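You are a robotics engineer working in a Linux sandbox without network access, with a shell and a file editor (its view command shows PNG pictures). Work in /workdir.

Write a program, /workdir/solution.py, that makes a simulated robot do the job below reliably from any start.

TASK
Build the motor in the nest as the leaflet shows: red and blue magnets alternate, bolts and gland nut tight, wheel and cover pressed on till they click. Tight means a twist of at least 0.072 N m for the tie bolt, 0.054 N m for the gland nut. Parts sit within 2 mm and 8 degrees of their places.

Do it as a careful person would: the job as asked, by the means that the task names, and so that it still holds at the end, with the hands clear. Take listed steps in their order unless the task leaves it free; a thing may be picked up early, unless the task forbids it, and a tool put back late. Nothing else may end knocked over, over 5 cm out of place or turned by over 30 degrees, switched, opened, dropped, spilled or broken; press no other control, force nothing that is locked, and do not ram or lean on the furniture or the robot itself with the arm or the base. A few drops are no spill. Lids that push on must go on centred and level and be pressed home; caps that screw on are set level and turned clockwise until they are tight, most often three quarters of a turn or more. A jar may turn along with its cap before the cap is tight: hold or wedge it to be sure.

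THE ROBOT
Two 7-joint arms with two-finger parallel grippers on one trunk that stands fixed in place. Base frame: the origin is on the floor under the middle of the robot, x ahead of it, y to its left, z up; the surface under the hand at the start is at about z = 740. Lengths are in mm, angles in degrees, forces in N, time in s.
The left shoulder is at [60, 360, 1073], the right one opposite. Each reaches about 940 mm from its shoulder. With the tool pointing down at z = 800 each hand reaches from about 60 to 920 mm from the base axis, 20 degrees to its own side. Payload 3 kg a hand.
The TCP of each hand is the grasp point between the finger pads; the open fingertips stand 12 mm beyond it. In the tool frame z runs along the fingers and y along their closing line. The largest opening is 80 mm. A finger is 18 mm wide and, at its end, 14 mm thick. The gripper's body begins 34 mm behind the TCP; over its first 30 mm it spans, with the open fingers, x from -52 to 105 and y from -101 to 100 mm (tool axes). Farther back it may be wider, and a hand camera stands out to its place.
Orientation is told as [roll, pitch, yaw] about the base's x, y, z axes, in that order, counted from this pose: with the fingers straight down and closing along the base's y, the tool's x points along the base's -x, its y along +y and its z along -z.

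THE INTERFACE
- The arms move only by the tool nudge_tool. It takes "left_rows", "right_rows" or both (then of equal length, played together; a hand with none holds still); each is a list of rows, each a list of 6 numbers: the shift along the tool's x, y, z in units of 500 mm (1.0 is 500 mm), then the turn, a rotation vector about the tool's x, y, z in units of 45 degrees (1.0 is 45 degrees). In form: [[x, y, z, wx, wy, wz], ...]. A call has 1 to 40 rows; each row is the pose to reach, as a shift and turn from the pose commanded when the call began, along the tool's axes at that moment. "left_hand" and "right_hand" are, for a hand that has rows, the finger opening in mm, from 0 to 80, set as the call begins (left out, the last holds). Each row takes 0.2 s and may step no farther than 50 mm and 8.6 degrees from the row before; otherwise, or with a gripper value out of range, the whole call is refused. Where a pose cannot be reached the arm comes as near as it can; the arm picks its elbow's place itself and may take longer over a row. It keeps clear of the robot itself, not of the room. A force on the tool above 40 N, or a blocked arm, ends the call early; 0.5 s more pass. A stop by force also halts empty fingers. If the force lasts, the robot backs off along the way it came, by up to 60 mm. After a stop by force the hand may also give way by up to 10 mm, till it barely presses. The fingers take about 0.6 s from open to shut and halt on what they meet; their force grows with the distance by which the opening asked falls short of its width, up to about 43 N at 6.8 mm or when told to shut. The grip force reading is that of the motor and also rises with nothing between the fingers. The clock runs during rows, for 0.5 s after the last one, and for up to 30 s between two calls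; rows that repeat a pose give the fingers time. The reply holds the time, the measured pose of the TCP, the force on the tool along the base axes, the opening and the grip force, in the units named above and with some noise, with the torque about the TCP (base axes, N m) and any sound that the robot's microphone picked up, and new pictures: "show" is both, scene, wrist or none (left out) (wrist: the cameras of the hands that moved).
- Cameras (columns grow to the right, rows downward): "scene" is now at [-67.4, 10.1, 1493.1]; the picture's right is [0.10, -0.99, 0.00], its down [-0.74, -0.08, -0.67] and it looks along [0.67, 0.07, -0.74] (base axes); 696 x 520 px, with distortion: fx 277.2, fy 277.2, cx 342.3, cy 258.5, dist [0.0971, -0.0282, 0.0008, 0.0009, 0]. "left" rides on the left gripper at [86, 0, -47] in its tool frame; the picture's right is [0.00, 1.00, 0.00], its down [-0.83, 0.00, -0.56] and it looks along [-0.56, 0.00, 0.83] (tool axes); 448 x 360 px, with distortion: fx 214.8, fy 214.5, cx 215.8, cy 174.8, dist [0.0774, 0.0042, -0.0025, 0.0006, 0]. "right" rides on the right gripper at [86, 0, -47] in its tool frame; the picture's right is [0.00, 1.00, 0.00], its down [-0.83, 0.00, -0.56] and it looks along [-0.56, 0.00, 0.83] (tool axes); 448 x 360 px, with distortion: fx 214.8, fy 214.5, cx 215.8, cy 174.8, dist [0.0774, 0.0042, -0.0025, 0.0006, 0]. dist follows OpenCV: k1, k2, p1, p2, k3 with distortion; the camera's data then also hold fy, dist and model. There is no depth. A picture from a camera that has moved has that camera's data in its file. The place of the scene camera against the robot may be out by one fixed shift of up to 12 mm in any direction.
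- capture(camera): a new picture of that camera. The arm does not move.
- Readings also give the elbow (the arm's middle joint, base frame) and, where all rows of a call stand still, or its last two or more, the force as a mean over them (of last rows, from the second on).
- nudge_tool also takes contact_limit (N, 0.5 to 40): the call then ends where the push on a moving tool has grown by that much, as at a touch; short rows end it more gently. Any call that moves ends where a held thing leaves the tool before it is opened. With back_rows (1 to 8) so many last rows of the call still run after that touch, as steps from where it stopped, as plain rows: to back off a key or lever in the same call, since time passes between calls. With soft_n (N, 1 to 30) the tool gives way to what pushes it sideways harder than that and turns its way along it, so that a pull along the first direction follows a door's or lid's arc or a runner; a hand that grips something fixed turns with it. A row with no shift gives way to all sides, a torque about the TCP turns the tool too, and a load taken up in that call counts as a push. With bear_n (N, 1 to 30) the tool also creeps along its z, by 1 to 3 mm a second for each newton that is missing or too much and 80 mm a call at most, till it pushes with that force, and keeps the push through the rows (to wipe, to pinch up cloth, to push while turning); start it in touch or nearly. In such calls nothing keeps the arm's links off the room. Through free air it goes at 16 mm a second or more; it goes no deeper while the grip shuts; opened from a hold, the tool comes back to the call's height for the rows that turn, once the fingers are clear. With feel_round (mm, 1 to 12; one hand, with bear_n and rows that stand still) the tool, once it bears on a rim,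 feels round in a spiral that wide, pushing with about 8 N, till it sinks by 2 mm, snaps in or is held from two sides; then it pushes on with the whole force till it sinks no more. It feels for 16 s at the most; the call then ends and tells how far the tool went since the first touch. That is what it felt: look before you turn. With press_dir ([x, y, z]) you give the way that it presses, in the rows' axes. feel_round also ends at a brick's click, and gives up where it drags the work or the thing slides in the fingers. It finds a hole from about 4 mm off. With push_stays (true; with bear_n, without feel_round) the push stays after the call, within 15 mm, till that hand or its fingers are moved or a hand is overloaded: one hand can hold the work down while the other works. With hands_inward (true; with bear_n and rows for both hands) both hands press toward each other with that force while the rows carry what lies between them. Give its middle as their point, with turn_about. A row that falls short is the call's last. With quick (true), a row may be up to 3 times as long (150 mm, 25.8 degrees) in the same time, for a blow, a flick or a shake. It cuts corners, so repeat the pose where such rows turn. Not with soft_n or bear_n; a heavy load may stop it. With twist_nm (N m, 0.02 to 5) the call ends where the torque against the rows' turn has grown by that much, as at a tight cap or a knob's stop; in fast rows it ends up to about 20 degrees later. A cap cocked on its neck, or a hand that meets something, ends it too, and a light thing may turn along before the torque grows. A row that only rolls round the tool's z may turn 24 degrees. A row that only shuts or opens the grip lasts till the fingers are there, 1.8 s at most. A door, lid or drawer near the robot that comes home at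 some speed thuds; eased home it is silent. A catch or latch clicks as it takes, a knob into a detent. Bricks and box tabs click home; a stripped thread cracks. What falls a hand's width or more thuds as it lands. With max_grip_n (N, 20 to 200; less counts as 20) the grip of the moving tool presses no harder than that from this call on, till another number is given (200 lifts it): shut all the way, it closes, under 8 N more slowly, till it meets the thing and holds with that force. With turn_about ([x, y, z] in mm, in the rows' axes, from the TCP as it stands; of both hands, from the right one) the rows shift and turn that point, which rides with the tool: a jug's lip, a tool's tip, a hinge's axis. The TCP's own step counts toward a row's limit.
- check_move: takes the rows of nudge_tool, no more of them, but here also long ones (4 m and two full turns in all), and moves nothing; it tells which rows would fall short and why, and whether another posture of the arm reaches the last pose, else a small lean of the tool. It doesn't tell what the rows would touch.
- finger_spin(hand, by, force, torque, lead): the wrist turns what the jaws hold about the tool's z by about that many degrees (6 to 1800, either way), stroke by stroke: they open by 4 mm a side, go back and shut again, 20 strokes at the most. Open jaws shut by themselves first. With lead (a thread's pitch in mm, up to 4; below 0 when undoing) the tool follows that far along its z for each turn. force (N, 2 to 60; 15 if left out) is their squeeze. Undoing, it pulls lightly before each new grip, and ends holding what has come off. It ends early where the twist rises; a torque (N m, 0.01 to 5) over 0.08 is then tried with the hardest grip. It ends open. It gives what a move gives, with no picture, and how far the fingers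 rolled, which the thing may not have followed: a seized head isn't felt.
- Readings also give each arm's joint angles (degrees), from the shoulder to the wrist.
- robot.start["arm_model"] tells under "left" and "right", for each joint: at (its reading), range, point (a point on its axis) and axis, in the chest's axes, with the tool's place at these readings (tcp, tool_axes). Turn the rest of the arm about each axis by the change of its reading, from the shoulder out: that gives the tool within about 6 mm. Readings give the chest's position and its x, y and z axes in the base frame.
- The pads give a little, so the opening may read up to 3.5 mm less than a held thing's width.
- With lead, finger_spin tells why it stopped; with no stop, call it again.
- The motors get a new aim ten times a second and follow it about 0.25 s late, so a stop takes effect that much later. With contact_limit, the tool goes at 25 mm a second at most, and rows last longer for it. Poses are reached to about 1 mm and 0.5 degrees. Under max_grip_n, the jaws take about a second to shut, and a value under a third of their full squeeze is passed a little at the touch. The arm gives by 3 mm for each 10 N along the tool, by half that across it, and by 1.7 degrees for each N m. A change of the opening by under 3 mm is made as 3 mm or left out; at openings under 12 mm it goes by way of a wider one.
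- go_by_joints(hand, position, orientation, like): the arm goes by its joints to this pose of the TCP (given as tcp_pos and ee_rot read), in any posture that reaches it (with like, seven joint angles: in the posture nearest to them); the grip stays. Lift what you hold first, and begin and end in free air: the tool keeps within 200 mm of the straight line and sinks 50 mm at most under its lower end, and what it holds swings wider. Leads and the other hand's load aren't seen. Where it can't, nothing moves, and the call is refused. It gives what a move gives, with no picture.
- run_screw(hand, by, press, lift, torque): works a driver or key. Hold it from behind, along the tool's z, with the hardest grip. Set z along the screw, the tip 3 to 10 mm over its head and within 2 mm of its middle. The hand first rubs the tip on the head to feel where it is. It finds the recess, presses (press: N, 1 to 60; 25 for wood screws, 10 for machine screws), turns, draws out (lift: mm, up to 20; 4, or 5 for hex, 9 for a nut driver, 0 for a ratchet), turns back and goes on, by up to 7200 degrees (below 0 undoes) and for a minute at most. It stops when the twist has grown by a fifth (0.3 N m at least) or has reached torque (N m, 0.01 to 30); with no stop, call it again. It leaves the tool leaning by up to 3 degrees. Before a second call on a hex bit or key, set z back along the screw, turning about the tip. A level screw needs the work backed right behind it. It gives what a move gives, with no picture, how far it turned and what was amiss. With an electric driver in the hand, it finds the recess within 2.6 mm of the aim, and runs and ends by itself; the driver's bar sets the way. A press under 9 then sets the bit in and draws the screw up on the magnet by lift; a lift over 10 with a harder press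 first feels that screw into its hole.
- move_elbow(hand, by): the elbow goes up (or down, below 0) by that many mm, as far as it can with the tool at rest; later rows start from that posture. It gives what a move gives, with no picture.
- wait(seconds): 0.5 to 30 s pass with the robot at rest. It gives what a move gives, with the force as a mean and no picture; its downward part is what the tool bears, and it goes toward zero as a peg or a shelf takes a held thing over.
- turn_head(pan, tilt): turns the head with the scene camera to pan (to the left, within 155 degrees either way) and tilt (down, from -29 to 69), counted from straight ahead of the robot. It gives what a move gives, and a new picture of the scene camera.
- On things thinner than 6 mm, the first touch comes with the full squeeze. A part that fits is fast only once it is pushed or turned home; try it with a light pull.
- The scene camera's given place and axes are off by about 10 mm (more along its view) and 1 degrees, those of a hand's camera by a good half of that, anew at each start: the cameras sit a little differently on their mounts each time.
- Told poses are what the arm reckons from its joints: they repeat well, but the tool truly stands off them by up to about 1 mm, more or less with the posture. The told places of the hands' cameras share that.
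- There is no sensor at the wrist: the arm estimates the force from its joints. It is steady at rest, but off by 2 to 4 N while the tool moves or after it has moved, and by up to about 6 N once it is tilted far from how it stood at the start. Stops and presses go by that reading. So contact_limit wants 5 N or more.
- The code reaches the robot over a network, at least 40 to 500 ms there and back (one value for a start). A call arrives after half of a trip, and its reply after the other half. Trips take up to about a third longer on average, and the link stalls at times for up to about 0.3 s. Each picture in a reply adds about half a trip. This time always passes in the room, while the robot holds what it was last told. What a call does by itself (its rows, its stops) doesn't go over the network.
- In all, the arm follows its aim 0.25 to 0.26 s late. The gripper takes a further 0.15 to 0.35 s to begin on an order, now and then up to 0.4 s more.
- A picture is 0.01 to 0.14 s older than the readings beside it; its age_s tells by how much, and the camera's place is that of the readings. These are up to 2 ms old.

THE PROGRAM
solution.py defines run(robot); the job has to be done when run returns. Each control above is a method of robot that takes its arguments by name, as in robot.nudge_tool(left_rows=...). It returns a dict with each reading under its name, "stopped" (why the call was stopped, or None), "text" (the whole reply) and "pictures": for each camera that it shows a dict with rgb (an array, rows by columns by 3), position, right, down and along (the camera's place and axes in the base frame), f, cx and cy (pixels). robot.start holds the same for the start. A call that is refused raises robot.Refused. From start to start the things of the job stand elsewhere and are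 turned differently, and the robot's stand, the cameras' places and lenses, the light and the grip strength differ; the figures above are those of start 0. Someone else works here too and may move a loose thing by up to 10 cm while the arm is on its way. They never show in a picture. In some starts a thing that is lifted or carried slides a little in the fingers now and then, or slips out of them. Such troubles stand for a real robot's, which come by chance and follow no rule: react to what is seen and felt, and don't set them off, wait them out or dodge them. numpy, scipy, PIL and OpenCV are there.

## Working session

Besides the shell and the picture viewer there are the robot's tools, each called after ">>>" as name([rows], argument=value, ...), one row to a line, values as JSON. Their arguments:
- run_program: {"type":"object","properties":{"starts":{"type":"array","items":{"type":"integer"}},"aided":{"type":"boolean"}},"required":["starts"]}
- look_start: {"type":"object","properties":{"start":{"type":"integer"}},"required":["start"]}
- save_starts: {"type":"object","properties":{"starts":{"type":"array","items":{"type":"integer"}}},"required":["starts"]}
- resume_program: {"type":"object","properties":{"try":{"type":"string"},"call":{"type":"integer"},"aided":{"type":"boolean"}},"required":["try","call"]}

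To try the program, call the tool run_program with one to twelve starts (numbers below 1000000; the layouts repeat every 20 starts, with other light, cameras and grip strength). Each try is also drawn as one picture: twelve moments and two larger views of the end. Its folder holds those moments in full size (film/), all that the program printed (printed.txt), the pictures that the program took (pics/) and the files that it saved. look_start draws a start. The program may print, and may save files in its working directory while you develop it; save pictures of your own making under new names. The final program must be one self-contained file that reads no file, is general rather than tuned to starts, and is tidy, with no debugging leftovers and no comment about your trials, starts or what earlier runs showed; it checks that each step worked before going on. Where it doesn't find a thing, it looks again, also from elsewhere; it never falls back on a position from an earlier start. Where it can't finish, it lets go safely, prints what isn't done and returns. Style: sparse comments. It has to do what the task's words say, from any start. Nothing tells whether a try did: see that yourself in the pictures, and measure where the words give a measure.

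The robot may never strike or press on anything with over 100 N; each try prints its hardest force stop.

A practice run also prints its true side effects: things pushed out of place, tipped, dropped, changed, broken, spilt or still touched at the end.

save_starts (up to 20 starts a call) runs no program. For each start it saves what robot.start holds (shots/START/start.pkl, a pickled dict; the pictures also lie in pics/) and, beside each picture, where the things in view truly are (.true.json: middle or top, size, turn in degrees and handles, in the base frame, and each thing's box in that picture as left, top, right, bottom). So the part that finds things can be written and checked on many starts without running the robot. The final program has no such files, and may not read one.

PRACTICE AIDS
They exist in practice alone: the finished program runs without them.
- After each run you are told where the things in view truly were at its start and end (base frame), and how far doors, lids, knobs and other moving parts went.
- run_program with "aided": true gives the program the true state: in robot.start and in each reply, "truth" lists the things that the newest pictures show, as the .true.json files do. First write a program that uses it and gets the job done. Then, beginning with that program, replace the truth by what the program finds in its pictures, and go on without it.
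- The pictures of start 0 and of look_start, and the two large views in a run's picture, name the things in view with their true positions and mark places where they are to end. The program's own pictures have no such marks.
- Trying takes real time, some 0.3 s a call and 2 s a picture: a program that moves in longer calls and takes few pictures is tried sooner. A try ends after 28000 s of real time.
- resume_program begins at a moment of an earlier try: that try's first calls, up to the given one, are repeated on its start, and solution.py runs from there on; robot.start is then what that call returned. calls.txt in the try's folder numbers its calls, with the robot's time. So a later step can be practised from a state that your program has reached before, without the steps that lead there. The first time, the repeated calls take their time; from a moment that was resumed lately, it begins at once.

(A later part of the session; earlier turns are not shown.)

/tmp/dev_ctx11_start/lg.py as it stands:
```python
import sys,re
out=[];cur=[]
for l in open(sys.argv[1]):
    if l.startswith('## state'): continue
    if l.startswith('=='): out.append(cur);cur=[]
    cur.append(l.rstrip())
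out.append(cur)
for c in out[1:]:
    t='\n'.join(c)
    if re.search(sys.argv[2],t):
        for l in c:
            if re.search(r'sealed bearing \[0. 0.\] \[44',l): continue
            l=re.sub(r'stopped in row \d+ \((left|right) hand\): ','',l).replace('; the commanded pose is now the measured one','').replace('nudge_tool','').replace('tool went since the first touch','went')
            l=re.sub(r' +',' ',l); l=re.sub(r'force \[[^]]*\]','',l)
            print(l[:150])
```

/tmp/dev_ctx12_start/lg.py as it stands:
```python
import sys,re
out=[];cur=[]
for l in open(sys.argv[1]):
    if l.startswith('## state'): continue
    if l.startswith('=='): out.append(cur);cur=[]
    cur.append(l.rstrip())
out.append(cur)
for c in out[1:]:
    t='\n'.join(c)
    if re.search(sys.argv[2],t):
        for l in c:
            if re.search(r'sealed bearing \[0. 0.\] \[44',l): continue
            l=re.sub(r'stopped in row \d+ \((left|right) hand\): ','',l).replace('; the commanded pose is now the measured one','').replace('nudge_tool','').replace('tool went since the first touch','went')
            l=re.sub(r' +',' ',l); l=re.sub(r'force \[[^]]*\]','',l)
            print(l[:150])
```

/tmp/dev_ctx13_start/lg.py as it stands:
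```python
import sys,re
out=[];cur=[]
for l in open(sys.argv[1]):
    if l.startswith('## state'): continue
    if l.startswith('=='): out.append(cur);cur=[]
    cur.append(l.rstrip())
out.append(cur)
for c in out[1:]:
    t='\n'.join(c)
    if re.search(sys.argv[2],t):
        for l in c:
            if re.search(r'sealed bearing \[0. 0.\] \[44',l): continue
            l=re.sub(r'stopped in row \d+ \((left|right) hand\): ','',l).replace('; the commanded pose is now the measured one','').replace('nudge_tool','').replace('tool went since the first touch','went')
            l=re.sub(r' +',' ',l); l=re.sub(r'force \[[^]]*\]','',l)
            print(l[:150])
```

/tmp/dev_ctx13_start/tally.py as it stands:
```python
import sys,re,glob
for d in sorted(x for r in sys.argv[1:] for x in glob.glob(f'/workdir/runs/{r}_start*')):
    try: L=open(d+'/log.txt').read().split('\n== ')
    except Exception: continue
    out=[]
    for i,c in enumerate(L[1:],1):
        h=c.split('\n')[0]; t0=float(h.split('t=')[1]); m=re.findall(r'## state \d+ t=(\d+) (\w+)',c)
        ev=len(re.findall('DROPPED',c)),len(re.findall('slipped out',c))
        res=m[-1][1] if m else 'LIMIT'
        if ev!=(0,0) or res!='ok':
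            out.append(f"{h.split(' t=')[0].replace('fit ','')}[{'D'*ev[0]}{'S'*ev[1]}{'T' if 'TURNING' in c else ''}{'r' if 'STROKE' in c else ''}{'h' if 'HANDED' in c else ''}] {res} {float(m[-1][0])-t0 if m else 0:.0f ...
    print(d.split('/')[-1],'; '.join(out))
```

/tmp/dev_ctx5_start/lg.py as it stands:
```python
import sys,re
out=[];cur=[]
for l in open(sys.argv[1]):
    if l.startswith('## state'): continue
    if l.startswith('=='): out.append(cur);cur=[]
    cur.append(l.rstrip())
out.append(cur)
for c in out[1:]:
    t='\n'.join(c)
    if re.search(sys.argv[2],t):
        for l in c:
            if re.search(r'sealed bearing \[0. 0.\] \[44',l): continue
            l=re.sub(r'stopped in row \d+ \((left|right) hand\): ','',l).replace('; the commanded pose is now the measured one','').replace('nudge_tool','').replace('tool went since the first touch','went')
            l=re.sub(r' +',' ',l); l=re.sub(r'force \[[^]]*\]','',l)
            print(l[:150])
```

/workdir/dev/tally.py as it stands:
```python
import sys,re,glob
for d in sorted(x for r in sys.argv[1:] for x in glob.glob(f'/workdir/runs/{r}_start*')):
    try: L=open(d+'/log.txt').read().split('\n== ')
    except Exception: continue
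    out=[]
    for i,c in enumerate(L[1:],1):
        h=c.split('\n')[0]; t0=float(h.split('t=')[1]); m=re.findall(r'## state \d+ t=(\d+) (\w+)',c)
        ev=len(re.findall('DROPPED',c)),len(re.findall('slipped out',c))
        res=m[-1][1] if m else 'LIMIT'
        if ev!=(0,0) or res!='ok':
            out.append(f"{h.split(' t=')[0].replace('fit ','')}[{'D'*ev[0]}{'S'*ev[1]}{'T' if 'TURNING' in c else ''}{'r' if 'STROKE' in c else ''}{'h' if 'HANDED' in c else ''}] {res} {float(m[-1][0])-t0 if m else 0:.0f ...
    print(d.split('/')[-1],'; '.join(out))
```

>>> run_program(starts=[360,361,362,365,367,370,372,375], aided=true)

```text
start 360: the program ran to its end; ended at 2586 s after 726 calls; force stops 3, the hardest at 40 N; side effects: none; picture: runs/038_start360/film.png
truly, at the start (base frame, mm): front flange middle [596.0, 248.0, 747.0], turned -81.0 degrees; wound stator middle [731.0, 636.0, 766.0], turned -71.0 degrees; rear shield middle [785.0, 540.0, 752.0], turned 77.0 degrees; slotted rotor middle [476.0, 78.0, 797.0], turned -7.0 degrees; sealed bearing middle [700.0, 361.0, 761.0], turned -90.0 degrees; sealed bearing middle [700.0, 419.0, 761.0], turned -90.0 degrees; balance ring middle [700.0, 477.0, 761.0], turned -90.0 degrees; preload washer middle [700.0, 535.0, 758.0], turned -90.0 degrees; red magnet middle [570.0, 34.0, 759.0], turned -90.0 degrees; blue magnet middle [570.0, -38.0, 759.0], turned -90.0 degrees; red magnet middle [570.0, -2.0, 759.0], turned -90.0 degrees; blue magnet middle [570.0, -74.0, 759.0], turned -90.0 degrees; hall board middle [585.0, -160.0, 761.0], turned -90.0 degrees; tie bolt middle [725.0, 59.0, 779.0], turned -90.0 degrees; tie bolt middle [725.0, 23.0, 779.0], turned -90.0 degrees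; tie bolt middle [725.0, -13.0, 779.0], turned -90.0 degrees
truly, at the end (base frame, mm): front flange middle [620.0, 150.0, 784.0], turned -90.0 degrees; wound stator middle [617.0, 150.0, 814.0], turned -92.0 degrees; rear shield middle [620.0, 150.0, 849.0], turned 90.0 degrees; tie bolt middle [644.0, 173.0, 819.0], turned -112.0 degrees; tie bolt middle [597.0, 173.0, 819.0], turned 101.0 degrees; tie bolt middle [669.0, -22.0, 743.0], turned -8.0 degrees; encoder cover middle [620.0, 150.0, 866.0], turned -157.0 degrees; gland nut middle [620.0, 150.0, 885.0], turned 36.0 degrees; cross screwdriver middle [720.0, -244.0, 841.0], turned -90.0 degrees
truly, parts that move: way bar (green end pushed in: it drives in; red: o slides from -5 (shut) to 5 (open) mm: 5 at the start, 5 to 5 on the way, 5 at the end; electric cross screwdriver shaft turns from 0 (shut) to 360 (open) degrees: 0 at the start, -4850.4 to 0 on the way, -4850.4 at the end
drops: rotor, washer, bolt 3, bolt 4, driver, hall board | flips: 
FAILED bolt 3 t=1633
end ['bolt 3'] t=2586

start 361: the program ran to its end; ended at 1015 s after 261 calls; force stops 0; side effects: none; picture: runs/038_start361/film.png
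truly, at the start (base frame, mm): front flange middle [503.0, -61.0, 747.0], turned -89.0 degrees; wound stator middle [666.0, 547.0, 766.0], turned 24.0 degrees; rear shield middle [635.0, 359.0, 752.0], turned 159.0 degrees; slotted rotor middle [659.0, 242.0, 797.0], turned -158.0 degrees; sealed bearing middle [750.0, 311.0, 761.0], turned -90.0 degrees; sealed bearing middle [750.0, 369.0, 761.0], turned -90.0 degrees; balance ring middle [750.0, 427.0, 761.0], turned -90.0 degrees; preload washer middle [750.0, 485.0, 758.0], turned -90.0 degrees; red magnet middle [620.0, -16.0, 759.0], turned -90.0 degrees; blue magnet middle [620.0, -88.0, 759.0], turned -90.0 degrees; red magnet middle [620.0, -52.0, 759.0], turned -90.0 degrees; blue magnet middle [620.0, -124.0, 759.0], turned -90.0 degrees; hall board middle [635.0, -210.0, 761.0], turned -90.0 degrees; tie bolt middle [775.0, 9.0, 779.0], turned -90.0 degrees; tie bolt middle [775.0, -27.0, 779.0], turned -90.0 degrees; tie bolt middle [775.0, -63.0, 779.0], turned -90.0 degrees
truly, at the end (base frame, mm): front flange middle [670.0, 100.0, 784.0], turned -90.0 degrees; wound stator middle [666.0, 547.0, 766.0], turned 24.0 degrees; rear shield middle [635.0, 359.0, 752.0], turned 159.0 degrees; slotted rotor middle [510.0, 60.0, 756.0], turned -150.0 degrees; sealed bearing middle [670.0, 100.0, 788.0], turned -120.0 degrees; sealed bearing middle [750.0, 369.0, 761.0], turned -90.0 degrees; balance ring middle [750.0, 427.0, 761.0], turned -90.0 degrees; red magnet middle [620.0, -16.0, 759.0], turned -90.0 degrees; blue magnet middle [620.0, -88.0, 759.0], turned -90.0 degrees; red magnet middle [620.0, -52.0, 759.0], turned -90.0 degrees; blue magnet middle [620.0, -124.0, 759.0], turned -90.0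 degrees; hall board middle [635.0, -210.0, 761.0], turned -90.0 degrees; encoder wheel middle [729.0, -145.0, 745.0], turned 53.0 degrees; encoder cover middle [690.0, 11.0, 756.0], turned 152.0 degrees; gland nut middle [877.0, -92.0, 748.0], turned -155.0 degrees
drops: front bearing, rotor, washer, bolt 1, gland nut | flips: 
FAILED rotor t=992
end ['rotor'] t=1015

start 362: the program ran to its end; ended at 1513 s after 480 calls; force stops 1, the hardest at 40 N; side effects: none; picture: runs/038_start362/film.png
truly, at the start (base frame, mm): front flange middle [860.0, -36.0, 747.0], turned 23.0 degrees; wound stator middle [614.0, 393.0, 766.0], turned 19.0 degrees; rear shield middle [443.0, 85.0, 752.0], turned -21.0 degrees; slotted rotor middle [755.0, 418.0, 797.0], turned 124.0 degrees; sealed bearing middle [800.0, 161.0, 761.0], turned -90.0 degrees; sealed bearing middle [800.0, 219.0, 761.0], turned -90.0 degrees; balance ring middle [800.0, 277.0, 761.0], turned -90.0 degrees; preload washer middle [799.0, 335.0, 758.0], turned -94.0 degrees; red magnet middle [670.0, -166.0, 759.0], turned -90.0 degrees; blue magnet middle [670.0, -238.0, 759.0], turned -90.0 degrees; red magnet middle [670.0, -202.0, 759.0], turned -90.0 degrees; blue magnet middle [670.0, -274.0, 759.0], turned -90.0 degrees; hall board middle [685.0, -360.0, 761.0], turned -90.0 degrees; tie bolt middle [825.0, -141.0, 779.0], turned -90.0 degrees; tie bolt middle [825.0, -177.0, 779.0], turned -90.0 degrees; tie bolt middle [825.0, -213.0, 779.0], turned -90.0 degrees
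truly, at the end (base frame, mm): front flange middle [720.0, -50.0, 784.0], turned 0.0 degrees; wound stator middle [716.0, -50.0, 814.0], turned -92.0 degrees; rear shield middle [551.0, -50.0, 752.0], turned 120.0 degrees; slotted rotor middle [719.0, -50.0, 809.0], turned -134.0 degrees; balance ring middle [719.0, -50.0, 833.0], turned 16.0 degrees; preload washer middle [706.0, -37.0, 838.0], turned 148.0 degrees; hall board middle [685.0, -360.0, 761.0], turned -90.0 degrees; tie bolt middle [825.0, -141.0, 779.0], turned -90.0 degrees; tie bolt middle [825.0, -177.0, 779.0], turned -90.0 degrees; tie bolt middle [825.0, -213.0, 779.0], turned -90.0 degrees; tie bolt middle [825.0, -249.0, 779.0], turned -90.0 degrees; encoder wheel middle [744.0, -478.0, 745.0], turned -51.0 degrees; encoder cover middle [525.0, -221.0, 756.0], turned -104.0 degrees; gland nut middle [719.0, -137.0, 748.0], turned -149.0 degrees
truly, parts that move: way bar (green end pushed in: it drives in; red: o slides from -5 (shut) to 5 (open) mm: 5 at the start, 5 to 5 on the way, 5 at the end; electric cross screwdriver shaft turns from 0 (shut) to 360 (open) degrees: 0 at the start, 0 to 0 on the way, 0 at the end
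drops: magnet 2, washer, bolt 2, bolt 4, driver, hall board | flips: shield, hall board
FAILED shield t=1507
end ['shield'] t=1513

start 365: the program ran to its end; ended at 2342 s after 678 calls; force stops 3, the hardest at 40 N; side effects: none; picture: runs/038_start365/film.png
truly, at the start (base frame, mm): front flange middle [793.0, 25.0, 747.0], turned -1.0 degrees; wound stator middle [638.0, 310.0, 766.0], turned 174.0 degrees; rear shield middle [871.0, 302.0, 752.0], turned 138.0 degrees; slotted rotor middle [692.0, 395.0, 797.0], turned -175.0 degrees; sealed bearing middle [750.0, 211.0, 761.0], turned -90.0 degrees; sealed bearing middle [750.0, 269.0, 761.0], turned -90.0 degrees; balance ring middle [750.0, 327.0, 761.0], turned -90.0 degrees; preload washer middle [750.0, 385.0, 758.0], turned -90.0 degrees; red magnet middle [620.0, -116.0, 759.0], turned -90.0 degrees; blue magnet middle [620.0, -188.0, 759.0], turned -90.0 degrees; red magnet middle [620.0, -152.0, 759.0], turned -90.0 degrees; blue magnet middle [620.0, -224.0, 759.0], turned -90.0 degrees; hall board middle [635.0, -310.0, 761.0], turned -90.0 degrees; tie bolt middle [775.0, -91.0, 779.0], turned -90.0 degrees; tie bolt middle [775.0, -127.0, 779.0], turned -90.0 degrees; tie bolt middle [775.0, -163.0, 779.0], turned -90.0 degrees
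truly, at the end (base frame, mm): front flange middle [670.0, 0.0, 784.0], turned 89.0 degrees; wound stator middle [667.0, 0.0, 814.0], turned -91.0 degrees; rear shield middle [669.0, 0.0, 849.0], turned 179.0 degrees; hall board middle [552.0, -290.0, 744.0], turned -77.0 degrees; tie bolt middle [694.0, 23.0, 819.0], turned 76.0 degrees; tie bolt middle [647.0, 24.0, 819.0], turned 123.0 degrees; tie bolt middle [646.0, -23.0, 819.0], turned 141.0 degrees; tie bolt middle [693.0, -24.0, 819.0], turned 126.0 degrees; encoder cover middle [669.0, 0.0, 866.0], turned 65.0 degrees; gland nut middle [669.0, 0.0, 885.0], turned 7.0 degrees
truly, parts that move: way bar (green end pushed in: it drives in; red: o slides from -5 (shut) to 5 (open) mm: 5 at the start, 5 to 5 on the way, 5 at the end; electric cross screwdriver shaft turns from 0 (shut) to 360 (open) degrees: 0 at the start, -6571.2 to 0 on the way, -6571.2 at the end
drops: rotor, magnet 4, washer, bolt 4, hall board, gland nut | flips: 
FAILED washer t=1181
FAILED hall board t=1868
end ['washer', 'hall board'] t=2342

start 367: the program ran to its end; ended at 2441 s after 702 calls; force stops 0; side effects: none; picture: runs/038_start367/film.png
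truly, at the start (base frame, mm): front flange middle [728.0, 173.0, 747.0], turned -111.0 degrees; wound stator middle [447.0, -13.0, 766.0], turned -12.0 degrees; rear shield middle [718.0, 383.0, 752.0], turned 88.0 degrees; slotted rotor middle [682.0, 14.0, 797.0], turned 161.0 degrees; sealed bearing middle [650.0, 211.0, 761.0], turned -90.0 degrees; sealed bearing middle [650.0, 269.0, 761.0], turned -90.0 degrees; balance ring middle [650.0, 327.0, 761.0], turned -90.0 degrees; preload washer middle [650.0, 385.0, 758.0], turned -90.0 degrees; red magnet middle [520.0, -116.0, 759.0], turned -90.0 degrees; blue magnet middle [520.0, -188.0, 759.0], turned -90.0 degrees; red magnet middle [520.0, -152.0, 759.0], turned -90.0 degrees; blue magnet middle [520.0, -224.0, 759.0], turned -90.0 degrees; hall board middle [535.0, -310.0, 761.0], turned -90.0 degrees; tie bolt middle [675.0, -91.0, 779.0], turned -90.0 degrees; tie bolt middle [675.0, -127.0, 779.0], turned -90.0 degrees; tie bolt middle [675.0, -163.0, 779.0], turned -90.0 degrees
truly, at the end (base frame, mm): front flange middle [570.0, 0.0, 784.0], turned -90.0 degrees; wound stator middle [568.0, 0.0, 814.0], turned -90.0 degrees; rear shield middle [570.0, 0.0, 849.0], turned 90.0 degrees; tie bolt middle [547.0, 23.0, 819.0], turned 38.0 degrees; tie bolt middle [546.0, -24.0, 819.0], turned 163.0 degrees; tie bolt middle [593.0, -24.0, 819.0], turned 119.0 degrees; encoder cover middle [570.0, 0.0, 866.0], turned -24.0 degrees; gland nut middle [570.0, 0.0, 885.0], turned 129.0 degrees; electric cross screwdriver middle [672.0, -306.0, 899.0], turned -90.0 degrees; cross screwdriver middle [670.0, -394.0, 841.0], turned -90.0 degrees; way bar (green end pushed in: it drives in; red: o middle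 [666.0, -307.0, 849.0], slid to 5.0 (shut -5.0, open 5.0); electric cross screwdriver shaft middle [670.0, -307.0, 795.0], turned to -6579.3 degrees (shut 0.0, open 360.0)
truly, parts that move: electric cross screwdriver shaft turns from 0 (shut) to 360 (open) degrees: 0 at the start, -6579.3 to 0 on the way, -6579.3 at the end; way bar (green end pushed in: it drives in; red: o slides from -5 (shut) to 5 (open) mm: 5 at the start, 5 to 5 on the way, 5 at the end
drops: magnet 4, washer, bolt 3, driver, gland nut | flips: 
end [] t=2441

start 370: the program ran to its end; ended at 1939 s after 544 calls; force stops 0; side effects: none; picture: runs/038_start370/film.png
truly, at the start (base frame, mm): front flange middle [641.0, 559.0, 747.0], turned 171.0 degrees; wound stator middle [880.0, 458.0, 766.0], turned 60.0 degrees; rear shield middle [852.0, 562.0, 752.0], turned -166.0 degrees; slotted rotor middle [830.0, 76.0, 797.0], turned -34.0 degrees; sealed bearing middle [750.0, 311.0, 761.0], turned -90.0 degrees; sealed bearing middle [750.0, 369.0, 761.0], turned -90.0 degrees; balance ring middle [750.0, 427.0, 761.0], turned -90.0 degrees; preload washer middle [750.0, 485.0, 758.0], turned -90.0 degrees; red magnet middle [620.0, -16.0, 759.0], turned -90.0 degrees; blue magnet middle [620.0, -88.0, 759.0], turned -90.0 degrees; red magnet middle [620.0, -52.0, 759.0], turned -90.0 degrees; blue magnet middle [620.0, -124.0, 759.0], turned -90.0 degrees; hall board middle [635.0, -210.0, 761.0], turned -90.0 degrees; tie bolt middle [775.0, 9.0, 779.0], turned -90.0 degrees; tie bolt middle [775.0, -27.0, 779.0], turned -90.0 degrees; tie bolt middle [775.0, -63.0, 779.0], turned -90.0 degrees
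truly, at the end (base frame, mm): front flange middle [670.0, 100.0, 784.0], turned 180.0 degrees; wound stator middle [667.0, 100.0, 814.0], turned -90.0 degrees; rear shield middle [669.0, 99.0, 849.0], turned 180.0 degrees; tie bolt middle [693.0, 123.0, 819.0], turned -130.0 degrees; tie bolt middle [646.0, 123.0, 819.0], turned 52.0 degrees; tie bolt middle [646.0, 76.0, 819.0], turned 166.0 degrees; tie bolt middle [693.0, 76.0, 819.0], turned 138.0 degrees; encoder cover middle [669.0, 99.0, 866.0], turned -6.0 degrees; gland nut middle [669.0, 99.0, 885.0], turned 155.0 degrees
truly, parts that move: way bar (green end pushed in: it drives in; red: o slides from -5 (shut) to 5 (open) mm: 5 at the start, 5 to 5 on the way, 5 at the end; electric cross screwdriver shaft turns from 0 (shut) to 360 (open) degrees: 0 at the start, 0 to 0 on the way, -0 at the end
drops: rotor, bolt 3, wheel, gland nut | flips: 
end [] t=1939

start 372: the program ran to its end; ended at 1879 s after 506 calls; force stops 0; side effects: none; picture: runs/038_start372/film.png
truly, at the start (base frame, mm): front flange middle [606.0, 318.0, 747.0], turned -53.0 degrees; wound stator middle [489.0, 80.0, 766.0], turned 163.0 degrees; rear shield middle [494.0, 512.0, 752.0], turned 138.0 degrees; slotted rotor middle [522.0, 272.0, 797.0], turned 104.0 degrees; sealed bearing middle [700.0, 311.0, 761.0], turned -90.0 degrees; sealed bearing middle [700.0, 369.0, 761.0], turned -90.0 degrees; balance ring middle [700.0, 427.0, 761.0], turned -90.0 degrees; preload washer middle [700.0, 485.0, 758.0], turned -90.0 degrees; red magnet middle [570.0, -16.0, 759.0], turned -90.0 degrees; blue magnet middle [570.0, -88.0, 759.0], turned -90.0 degrees; red magnet middle [570.0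, -52.0, 759.0], turned -90.0 degrees; blue magnet middle [570.0, -124.0, 759.0], turned -90.0 degrees; hall board middle [585.0, -210.0, 761.0], turned -90.0 degrees; tie bolt middle [725.0, 9.0, 779.0], turned -90.0 degrees; tie bolt middle [725.0, -27.0, 779.0], turned -90.0 degrees; tie bolt middle [725.0, -63.0, 779.0], turned -90.0 degrees
truly, at the end (base frame, mm): front flange middle [620.0, 100.0, 784.0], turned 0.0 degrees; wound stator middle [618.0, 99.0, 814.0], turned -90.0 degrees; rear shield middle [620.0, 100.0, 849.0], turned 91.0 degrees; tie bolt middle [643.0, 123.0, 822.0], turned 33.0 degrees; tie bolt middle [596.0, 123.0, 822.0], turned -104.0 degrees; tie bolt middle [596.0, 76.0, 822.0], turned -72.0 degrees; tie bolt middle [643.0, 76.0, 822.0], turned -82.0 degrees; encoder cover middle [620.0, 100.0, 866.0], turned 120.0 degrees; gland nut middle [620.0, 100.0, 885.0], turned -174.0 degrees; cross screwdriver middle [720.0, -294.0, 841.0], turned -90.0 degrees; electric cross screwdriver middle [717.0, -208.0, 899.0], turned -180.0 degrees
truly, parts that move: electric cross screwdriver shaft turns from 0 (shut) to 360 (open) degrees: 0 at the start, 0 to 153.2 on the way, 153 at the end; way bar (green end pushed in: it drives in; red: o slides from -5 (shut) to 5 (open) mm: 5 at the start, -5 to 5 on the way, -5 at the end
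drops: magnet 1, driver, hall board | flips: shield
end [] t=1879

start 375: the program ran to its end; ended at 2349 s after 589 calls; force stops 0; side effects: none; picture: runs/038_start375/film.png
truly, at the start (base frame, mm): front flange middle [640.0, -159.0, 747.0], turned 136.0 degrees; wound stator middle [775.0, 341.0, 766.0], turned 104.0 degrees; rear shield middle [627.0, 240.0, 752.0], turned -179.0 degrees; slotted rotor middle [623.0, 463.0, 797.0], turned -156.0 degrees; sealed bearing middle [700.0, 211.0, 761.0], turned -90.0 degrees; sealed bearing middle [700.0, 269.0, 761.0], turned -90.0 degrees; balance ring middle [700.0, 327.0, 761.0], turned -90.0 degrees; preload washer middle [700.0, 385.0, 758.0], turned -90.0 degrees; red magnet middle [570.0, -116.0, 759.0], turned -90.0 degrees; blue magnet middle [570.0, -188.0, 759.0], turned -90.0 degrees; red magnet middle [570.0, -152.0, 759.0], turned -90.0 degrees; blue magnet middle [570.0, -224.0, 759.0], turned -90.0 degrees; hall board middle [585.0, -310.0, 761.0], turned -90.0 degrees; tie bolt middle [725.0, -91.0, 779.0], turned -90.0 degrees; tie bolt middle [725.0, -127.0, 779.0], turned -90.0 degrees; tie bolt middle [725.0, -163.0, 779.0], turned -90.0 degrees
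truly, at the end (base frame, mm): front flange middle [620.0, 0.0, 784.0], turned 180.0 degrees; wound stator middle [618.0, 1.0, 814.0], turned -90.0 degrees; rear shield middle [621.0, 0.0, 849.0], turned 0.0 degrees; slotted rotor middle [620.0, 0.0, 809.0], turned 180.0 degrees; sealed bearing middle [621.0, 0.0, 841.0], turned -120.0 degrees; preload washer middle [671.0, 243.0, 746.0], turned -109.0 degrees; hall board middle [621.0, 0.0, 858.0], turned -89.0 degrees; tie bolt middle [644.0, 23.0, 819.0], turned 61.0 degrees; tie bolt middle [597.0, 24.0, 819.0], turned 110.0 degrees; tie bolt middle [597.0, -23.0, 819.0], turned 140.0 degrees; tie bolt middle [644.0, -24.0, 819.0], turned 126.0 degrees; encoder wheel middle [620.0, 0.0, 864.0], turned 155.0 degrees; encoder cover middle [621.0, 0.0, 866.0], turned -77.0 degrees; gland nut middle [621.0, 0.0, 885.0], turned -156.0 degrees; electric cross screwdriver middle [722.0, -307.0, 899.0], turned -90.0 degrees; cross screwdriver middle [720.0, -394.0, 841.0], turned -90.0 degrees
truly, parts that move: way bar (green end pushed in: it drives in; red: o slides from -5 (shut) to 5 (open) mm: 5 at the start, 5 to 5 on the way, 5 at the end; electric cross screwdriver shaft turns from 0 (shut) to 360 (open) degrees: -0 at the start, -6572.8 to -0 on the way, -6572.8 at the end
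drops: rotor, magnet 3, washer, hall board | flips: shield
FAILED washer t=1339
end ['washer'] t=2349
```

```bash
cd /workdir; python3 dev/tally.py 038; python3 dev/lg.py runs/038_start372/log.txt '== tighten|== put_away' | head -50; for s in 365 375 362; do echo "--- $s"; python3 dev/lg.py runs/038_start$s/log.txt '== fit washer' | head -45; done
```

```text
038_start360 rotor[DSh] ok 373s; balance ring[S] ok 98s; washer[D] ok 101s; bolt 3[DDr] FAILED 312s; bolt 4[Drh] ok 469s; hall board[D] ok 105s
038_start361 front bearing[D] ok 78s; rotor[Dh] LIMIT 0s; withdraw [] LIMIT 0s
038_start362 magnet 2[D] ok 99s; washer[D] ok 154s; shield[DTh] FAILED 621s
038_start365 rotor[Dh] ok 133s; magnet 4[Dh] ok 149s; washer[DSr] FAILED 313s; bolt 4[Drh] ok 203s; hall board[Drh] FAILED 164s; screw_on gland nut[Drh] ok 316s
038_start367 magnet 4[D] ok 93s; washer[DSSr] ok 246s; bolt 3[DDrh] ok 392s; click_on cover[SSh] ok 572s; screw_on gland nut[D] ok 169s
038_start370 rotor[Dh] ok 136s; bolt 3[Drh] ok 293s; click_on wheel[D] ok 92s; click_on cover[S] ok 99s; screw_on gland nut[D] ok 165s
038_start372 magnet 1[Drh] ok 177s; tighten bolt 1[Dh] ok 165s; hall board[Dh] ok 214s
038_start375 rotor[Dh] ok 274s; magnet 3[D] ok 108s; washer[D] FAILED 237s; shield[DTh] ok 263s; hall board[D] ok 121s
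== tighten bolt 1 t=1126
 confirm v335 True 0.83 [ 0.18 -0.12 0.18 0.2 -0.34 -0.05] (99.8,-306.7,5.2 y-0.0 t0.4)
 confirm v336 True 0.77 [-0.19 -0.27 -0.05 -0.07 -0.17 0.3 ] (100.0,-307.1,5.2 y0.3 t0.5) TRUE[99, -308, 159] z92..226 y-90 t0
 confirm v336 True 0.77 [-0. -0.12 -0.16 -0.01 -0.01 0.52] (99.9,-306.8,5.0 y0.5 t0.4) TRUE[99, -308, 159] z92..226 y-90 t0
 gripped right (-0.1,-0.0,198.9 y-0.0 t180.0) lean 0 cost 3 gap 41.8 j [ 22. 30. -11. 96. 7. 54. 8.]
DROPPED driver row 7 of 24 at (87.4,-253.7,89.5 y5.2 t0.3)
 [342 ] heard: thud, click
 confirm v346 False 0.05 [-0.19 0.43 -0.09 -0.06 0.28 0.09] (102.3,-304.7,4.9 y0.1 t0.3)
 confirm v346 False 0.05 [-0.19 0.43 -0.09 -0.06 0.28 0.09] (102.3,-304.7,4.9 y0.1 t0.3)
 recognise v348 19416 0.62 (118.7,-231.3,3.5 y-1.5 t77.0) TRUE[-33, -226, 37] z1..73 y180 t77
 FOUND driver (118.7,-231.3,3.5 y-1.5 t77.0) TRUE[-33, -226, 37] z1..73 y180 t77
 confirm v353 True 0.69 [-0.75 0.19 -0.1 0.07 0.01 0.19] (119.0,-230.7,3.3 y-1.4 t77.0) TRUE[-33, -226, 37] z1..73 y180 t77
 confirm v354 True 0.75 [-0.06 -0.24 0.19 0.21 0.12 -0.05] (117.9,-230.9,3.3 y-1.6 t76.9) TRUE[-33, -226, 37] z1..73 y180 t77
 confirm v354 True 0.67 [-1.05 -0.08 -0.07 0.65 0.15 -0.17] (117.8,-230.9,2.9 y-2.1 t76.8) TRUE[-33, -226, 37] z1..73 y180 t77
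 gripped left (0.2,-0.0,134.8 y180.0 t100.1) lean 3 cost 19 gap 41.8 j [ 19. 63. 31. 73. -32. 56. -126.]
 held v359 0.71 [-2.45 -0.75 0.82 -0.24 0.33 0.09] leans 30.0 50.0 (-218.5,0.6,46.1 y89.6 t49.6) TRUE[-220, -116, 146] z87..206 y-90 t50
 gripped right (-0.5,0.0,198.7 y0.0 t179.9) lean 50 cost 21 gap 41.8 j [ 71. -1. -37. 151. 94. 38. -139.]
 HANDED (-219.0,0.8,46.3 y89.4 t49.7)
 in hand v371 0.71 0 [ 0.24 -0.07 0.05 0.11 0.11 -0.13] load (24.4,24.1,135.6 y75.0 t0.2) TRUE[24, 23, 289] z222..356 y-105 t0
 [373 run_screw] heard: click, click | turned: 0.0 | stopped: the twist has grown
== tighten bolt 2 t=1291
 in hand v374 0.7 0 [ 0.24 -0.07 -0.01 -0.06 0.35 0.05] load (-23.4,22.5,135.8 y75.2 t0.2)
 [376 run_screw] heard: click, click | turned: 0.0 | stopped: the twist has grown
== tighten bolt 3 t=1318
 in hand v377 0.69 0 [ 0.21 -0.05 -0.1 -0.03 0.52 -0.06] load (-23.2,-23.5,136.3 y60.3 t0.2) TRUE[-24, -24, 290] z223..357 y-120 t0
 [379 run_screw] heard: click, click | turned: 0.0 | stopped: the twist has grown
== tighten bolt 4 t=1346
 in hand v380 0.68 0 [ 0.16 -0.01 -0.14 0.05 0.76 0. ] load (22.1,-25.8,136.3 y45.2 t1.0) TRUE[24, -23, 290] z223..357 y-135 t1
 [382 run_screw] heard: click | turned: 0.0 | stopped: the twist has grown
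== put_away driver t=1372
 in hand v383 0.69 0 [ 0.14 -0.06 0. -0.05 -0.04 -0.03] load (100.5,-306.0,79.8 y0.3 t0.1) TRUE[100, -306, 233] z166..301 y-180 t0
 lowered to 0.3 (100.0,-307.0,5.3 y-0.2 t0.3) 
 sunk [ 0.2 -0.1 0.3]
 confirm v388 True 0.72 [ 1.3 0.49 -0.09 0.12 -1.01 0.11] (100.3,-307.3,5.0 y0.1 t1.0) TRUE[97, -308, 159] z92..226 y-180 t1
--- 365
== fit washer t=868
 confirm v282 True 0.82 [ 0.2 -0.1 -0.01 -0.05 0.04 0. ] (80.2,384.9,17.0 y0.0 t0.1) TRUE[80, 385, 18] z17..19 y-90 t0
 confirm v283 True 0.67 [ 0.04 0.07 0. 0.02 -0.14 0. ] (79.2,385.0,17.0 y0.0 t0.1) TRUE[80, 385, 18] z17..19 y-90 t0
 confirm v283 True 0.7 [-0.02 0.03 -0.16 -0.1 0.02 -0. ] (80.2,384.9,16.8 y-0.0 t0.2) TRUE[80, 385, 18] z17..19 y-90 t0
 gripped left (-0.1,0.0,7.5 y0.0 t179.9) lean 0 cost 2 gap 22.9 j [ 0. 50. -3. 91. 4. 40. -4.]
DROPPED washer row 6 of 22 at (51.8,247.8,43.4 y-11.4 t0.1)
 recognise v294 197 0.72 (44.3,256.0,-0.0 y-0.0 t0.1) TRUE[44, 256, 1] z0..2 y-136 t180
 FOUND washer (44.3,256.0,-0.0 y-0.0 t0.1) TRUE[44, 256, 1] z0..2 y-136 t180
 STROKE washer (44.3,256.0,-0.0 y-0.0 t0.1) None 1 False
 confirm v297 True 0.5 [ 0.6 0.43 -0.05 -0. -0.01 -0. ] (43.9,256.4,-0.1 y-0.0 t0.1) TRUE[44, 256, 1] z0..2 y-136 t180
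 confirm v298 True 0.38 [ 0.22 -0.12 0.05 -0.06 -0.03 -0. ] (43.1,256.3,-0.0 y-0.0 t0.2) TRUE[44, 256, 1] z0..2 y-136 t180
 confirm v298 True 0.43 [ 0.6 -0.24 -0.26 -0.05 -0.09 -0.01] (43.5,256.1,-0.3 y-0.0 t0.2) TRUE[44, 256, 1] z0..2 y-136 t180
 [302 ] row 1 (left): the force on the tool passed its limit at 40 N (the readings are from after the stop)
 gripped left (-5.2,0.9,12.6 y-10.0 t179.9) lean 0 cost 21 gap 21.1 j [ 14. 46. -5. 100. 7. 34. -5.]
 in hand v303 0.21 0 [ 0.02 -0.01 0.51 -0. 0.02 0. ] load (-0.6,0.3,134.2 y-17.0 t0.3)
 [305 ] row 3 (left): touch
 ASIDE (-79.7,140.2,0.2 y-20.2 t0.2)
the washer did not go in
 confirm v308 False 0.04 [ 0.2 0.11 -0. -0. 0. -0. ] (-85.4,133.1,0.0 y-20.0 t0.1)
the washer is not where it was
 recognise v315 211 0.65 (45.3,257.5,0.6 y-0.0 t5.6)
 FOUND washer (45.3,257.5,0.6 y-0.0 t5.6)
 STROKE washer (45.3,257.5,0.6 y-0.0 t5.6) (24, array([-0.31, 0.95, 0. ])) 32 False
 confirm v320 True 0.82 [-0.56 0.39 0.02 0.07 0.16 -0.16] (99.5,-307.0,5.2 y0.2 t1.0)
 confirm v321 True 0.76 [ 0.19 -0.43 -0.22 -0.12 -0.31 0.3 ] (100.3,-307.6,5.0 y0.5 t0.9)
 confirm v321 True 0.79 [-0.04 -0.36 0.33 -0.08 0.01 0.19] (99.5,-307.5,5.5 y0.4 t1.0)
 gripped right (-0.3,-0.0,199.3 y0.0 t180.0) lean 1 cost 4 gap 41.9 j [ 14. 38. -12. 83. 8. 61. -0.]
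 in hand v325 0.67 0 [ 0.07 -0.05 0.36 0.22 -0.2 0.09] load (110.4,247.7,44.2 y0.4 t23.4)
 confirm v325 True 0.94 [-0.02 -0.41 -0.04 -0.04 0.06 0.01] (45.3,257.1,0.6 y-0.0 t5.6)
 STROKE washer (45.3,257.1,0.6 y-0.0 t5.6) (24, array([-0.31, 0.95, 0. ])) 32 False
 [327 ] row 5 (right): touch
 in hand v330 0.71 0 [ 0.06 -0.1 0.33 0.18 -0.18 -0.03] load (101.1,283.2,50.4 y15.1 t25.5) TRUE[54, 236, 189] z116..262 y-72 t26
 confirm v330 True 0.94 [ 0.04 0.37 -0.02 -0.06 0.06 -0.03] (41.7,273.0,0.5 y-0.0 t5.5) TRUE[42, 273, 1] z0..2 y-141 t180
 STROKE washer (41.7,273.0,0.5 y-0.0 t5.5) (26, array([0., 1., 0.])) 32 False
 [332 ] row 5 (right): touch
 [333 ] row 2 (right): touch
 in hand v335 0.71 0 [ 0.06 -0.09 0.43 0.16 -0.2 -0.06] load (83.4,292.9,41.3 y15.1 t24.5)
 confirm v335 True 0.92 [-0.12 0.06 -0.04 -0.06 0.09 0.01] (41.6,289.0,0.5 y-0.0 t5.4) TRUE[42, 273, 1] z0..2 y-141 t180
 STROKE washer (41.6,289.0,0.5 y-0.0 t5.4) (28, array([-0.31, -0.95, 0. ])) 34 False
 [337 ] row 6 (right): touch
 in hand v340 0.7 0 [ 0.06 -0.1 0.46 0.14 -0.24 -0.05] load (96.8,279.8,50.2 y15.1 t24.8) TRUE[52, 234, 190] z117..262 y-73 t25
 confirm v340 True 0.94 [ 0.44 -0.04 -0.02 -0.05 0.08 0.01] (34.3,271.5,0.5 y-0.0 t5.3) TRUE[34, 271, 1] z0..2 y-145 t180
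 STROKE washer (34.3,271.5,0.5 y-0.0 t5.3) None 34 False
 in hand v341 0.73 0 [ 0.02 -0.11 0.42 0.17 -0.24 -0.16] load (101.7,-306.1,79.1 y0.2 t0.3)
 [343 ] row 4 (right): touch
--- 375
== fit washer t=1102
 confirm v300 True 0.95 [ 0.38 -0.08 -0. -0.05 0. 0. ] (80.4,384.9,17.0 y0.0 t0.1) TRUE[80, 386, 18] z17..19 y-90 t0
 confirm v301 True 0.77 [-0.04 0.4 0.02 0.04 -0.17 0. ] (79.3,385.3,17.0 y0.0 t0.2) TRUE[80, 386, 18] z17..19 y-90 t0
 confirm v301 True 0.73 [-0.02 0.08 0.04 -0.06 0.14 -0.01] (80.4,385.0,17.0 y-0.0 t0.2) TRUE[80, 386, 18] z17..19 y-90 t0
 gripped left (-0.5,0.0,6.7 y0.0 t179.7) lean 0 cost 2 gap 22.9 j [ 17. 45. -20. 103. 24. 36. -18.]
DROPPED washer row 7 of 22 at (48.5,229.4,55.5 y-16.2 t0.1)
 recognise v313 3149 0.15 (20.6,200.9,12.0 y-36.5 t90.0)
 recognise v321 3102 0.16 (19.9,198.0,9.1 y-51.6 t88.5)
 recognise v329 3128 0.16 (4.7,196.8,4.3 y61.4 t36.3)
 recognise v349 3106 0.16 (21.1,201.8,12.0 y-35.0 t89.9)
 recognise v354 4 0.58 (-47.2,-16.1,17.0 y0.7 t96.2)
 FOUND washer (-47.2,-16.1,17.0 y0.7 t96.2)
no hand can get at the washer
no hand can get at the washer
no hand can get at the washer
no hand can get at the washer
--- 362
== fit washer t=732
 confirm v230 True 0.94 [-0.1 -0.63 0.04 -0.04 -0. -0. ] (79.9,385.4,17.0 y-0.0 t0.0) TRUE[80, 385, 18] z17..19 y-94 t0
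 confirm v231 True 0.8 [-0.09 0.36 0.03 0.06 -0.21 0. ] (78.8,385.7,17.1 y0.0 t0.2) TRUE[80, 385, 18] z17..19 y-94 t0
 confirm v231 True 0.76 [ 0.96 0.1 0.08 0.04 -0.04 0.01] (79.9,385.5,17.1 y0.0 t0.0) TRUE[80, 385, 18] z17..19 y-94 t0
 gripped left (-0.1,0.0,6.6 y0.0 t179.9) lean 0 cost 3 gap 22.8 j [ 13. 60. -15. 74. 17. 49. -6.]
DROPPED washer row 3 of 22 at (68.3,330.4,44.6 y-4.4 t0.1)
 confirm v240 False 0.25 [-0.31 -0.17 -0.02 0.01 -0.01 0. ] (79.7,383.8,17.0 y0.0 t0.0) TRUE[72, 347, 9] z8..10 y-98 t0
 recognise v242 104 0.89 (71.8,347.0,7.8 y-0.1 t0.1) TRUE[72, 347, 9] z8..10 y-98 t0
 FOUND washer (71.8,347.0,7.8 y-0.1 t0.1) TRUE[72, 347, 9] z8..10 y-98 t0
 confirm v245 True 0.89 [ 0.16 -0.3 0.02 -0.05 0.02 -0. ] (71.9,346.7,7.9 y-0.1 t0.1) TRUE[72, 347, 9] z8..10 y-98 t0
 confirm v246 True 0.87 [ 0.41 -0.18 0.1 -0.16 -0.27 0.02] (71.3,347.5,8.0 y-0.0 t0.4) TRUE[72, 347, 9] z8..10 y-98 t0
 confirm v246 True 0.77 [ 0.01 -0.84 -0.04 0.08 0.03 0. ] (71.9,346.9,7.8 y-0.1 t0.1) TRUE[72, 347, 9] z8..10 y-98 t0
the washer was not gripped well
 confirm v253 True 0.95 [-0.52 -0.63 -0.02 -0.02 -0.09 0. ] (71.4,347.2,7.8 y-0.1 t0.1) TRUE[72, 347, 9] z8..10 y-109 t0
 confirm v254 True 0.88 [-0.08 0.36 0.12 0.29 -0.02 0.01] (71.3,346.6,7.9 y-0.1 t0.2) TRUE[72, 347, 9] z8..10 y-109 t0
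 confirm v254 True 0.9 [-0.03 -0.01 0.02 0.07 -0.08 0. ] (71.4,347.2,7.8 y-0.1 t0.1) TRUE[72, 347, 9] z8..10 y-109 t0
 [258 ] row 1 (left): the force on the tool passed its limit at 40 N (the readings are from after the stop)
 gripped left (-0.0,-0.2,12.0 y80.0 t179.9) lean 0 cost 15 gap 22.0 j [ 26. 62. -29. 76. 34. 51. 68.]
 in hand v259 0.66 SLID [-0.07 -0.01 -0.28 0.04 -1.78 -0.01] load (-8.3,5.8,140.3 y-107.5 t1.7) TRUE[-2, 2, 137] z136..138 y152 t1
 in hand v260 0.76 SLID [-0.24 0. 0.03 -0.03 0.01 0. ] load (0.8,1.2,135.1 y-33.1 t1.5) TRUE[5, 5, 133] z132..134 y-133 t1
 [262 ] row 1 (left): touch
 lowered to 18.6 (1.3,0.5,127.3 y-32.7 t0.4) 
 [265 ] the left went: [3.4, 4.6, -21.7] | row 4 (left): it sank and bears again, or is held from two sides
 MISSED [ 4.2 3.8 26.4]
 in hand v268 0.82 SLID [ 0.15 0.02 0.15 -0.2 -0.74 0.04] load (9.9,10.7,126.8 y-32.7 t26.2) TRUE[5, 4, 135] z127..143 y-133 t38
 in hand v269 0.81 0.97 [ 0. 0.02 0.04 -0.2 -0.18 0.04] load (0.1,0.8,135.4 y-107.6 t0.2) TRUE[-9, 6, 139] z136..142 y152 t12
 lowered to -0.1 (-0.8,1.4,104.9 y-108.1 t0.6) 
 sunk [-0.4 0.3 -0.1]
 pressed 0.6
 inspect v280 True 0.63 [-0.59 0.63 -0.11 -0.19 0.11 0.01] | rival 0.66 (0.4,-1.0,104.4 y-107.7 t5.7) TRUE[-12, 8, 103] z95..112 y161 t34 | base (0.0,
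```

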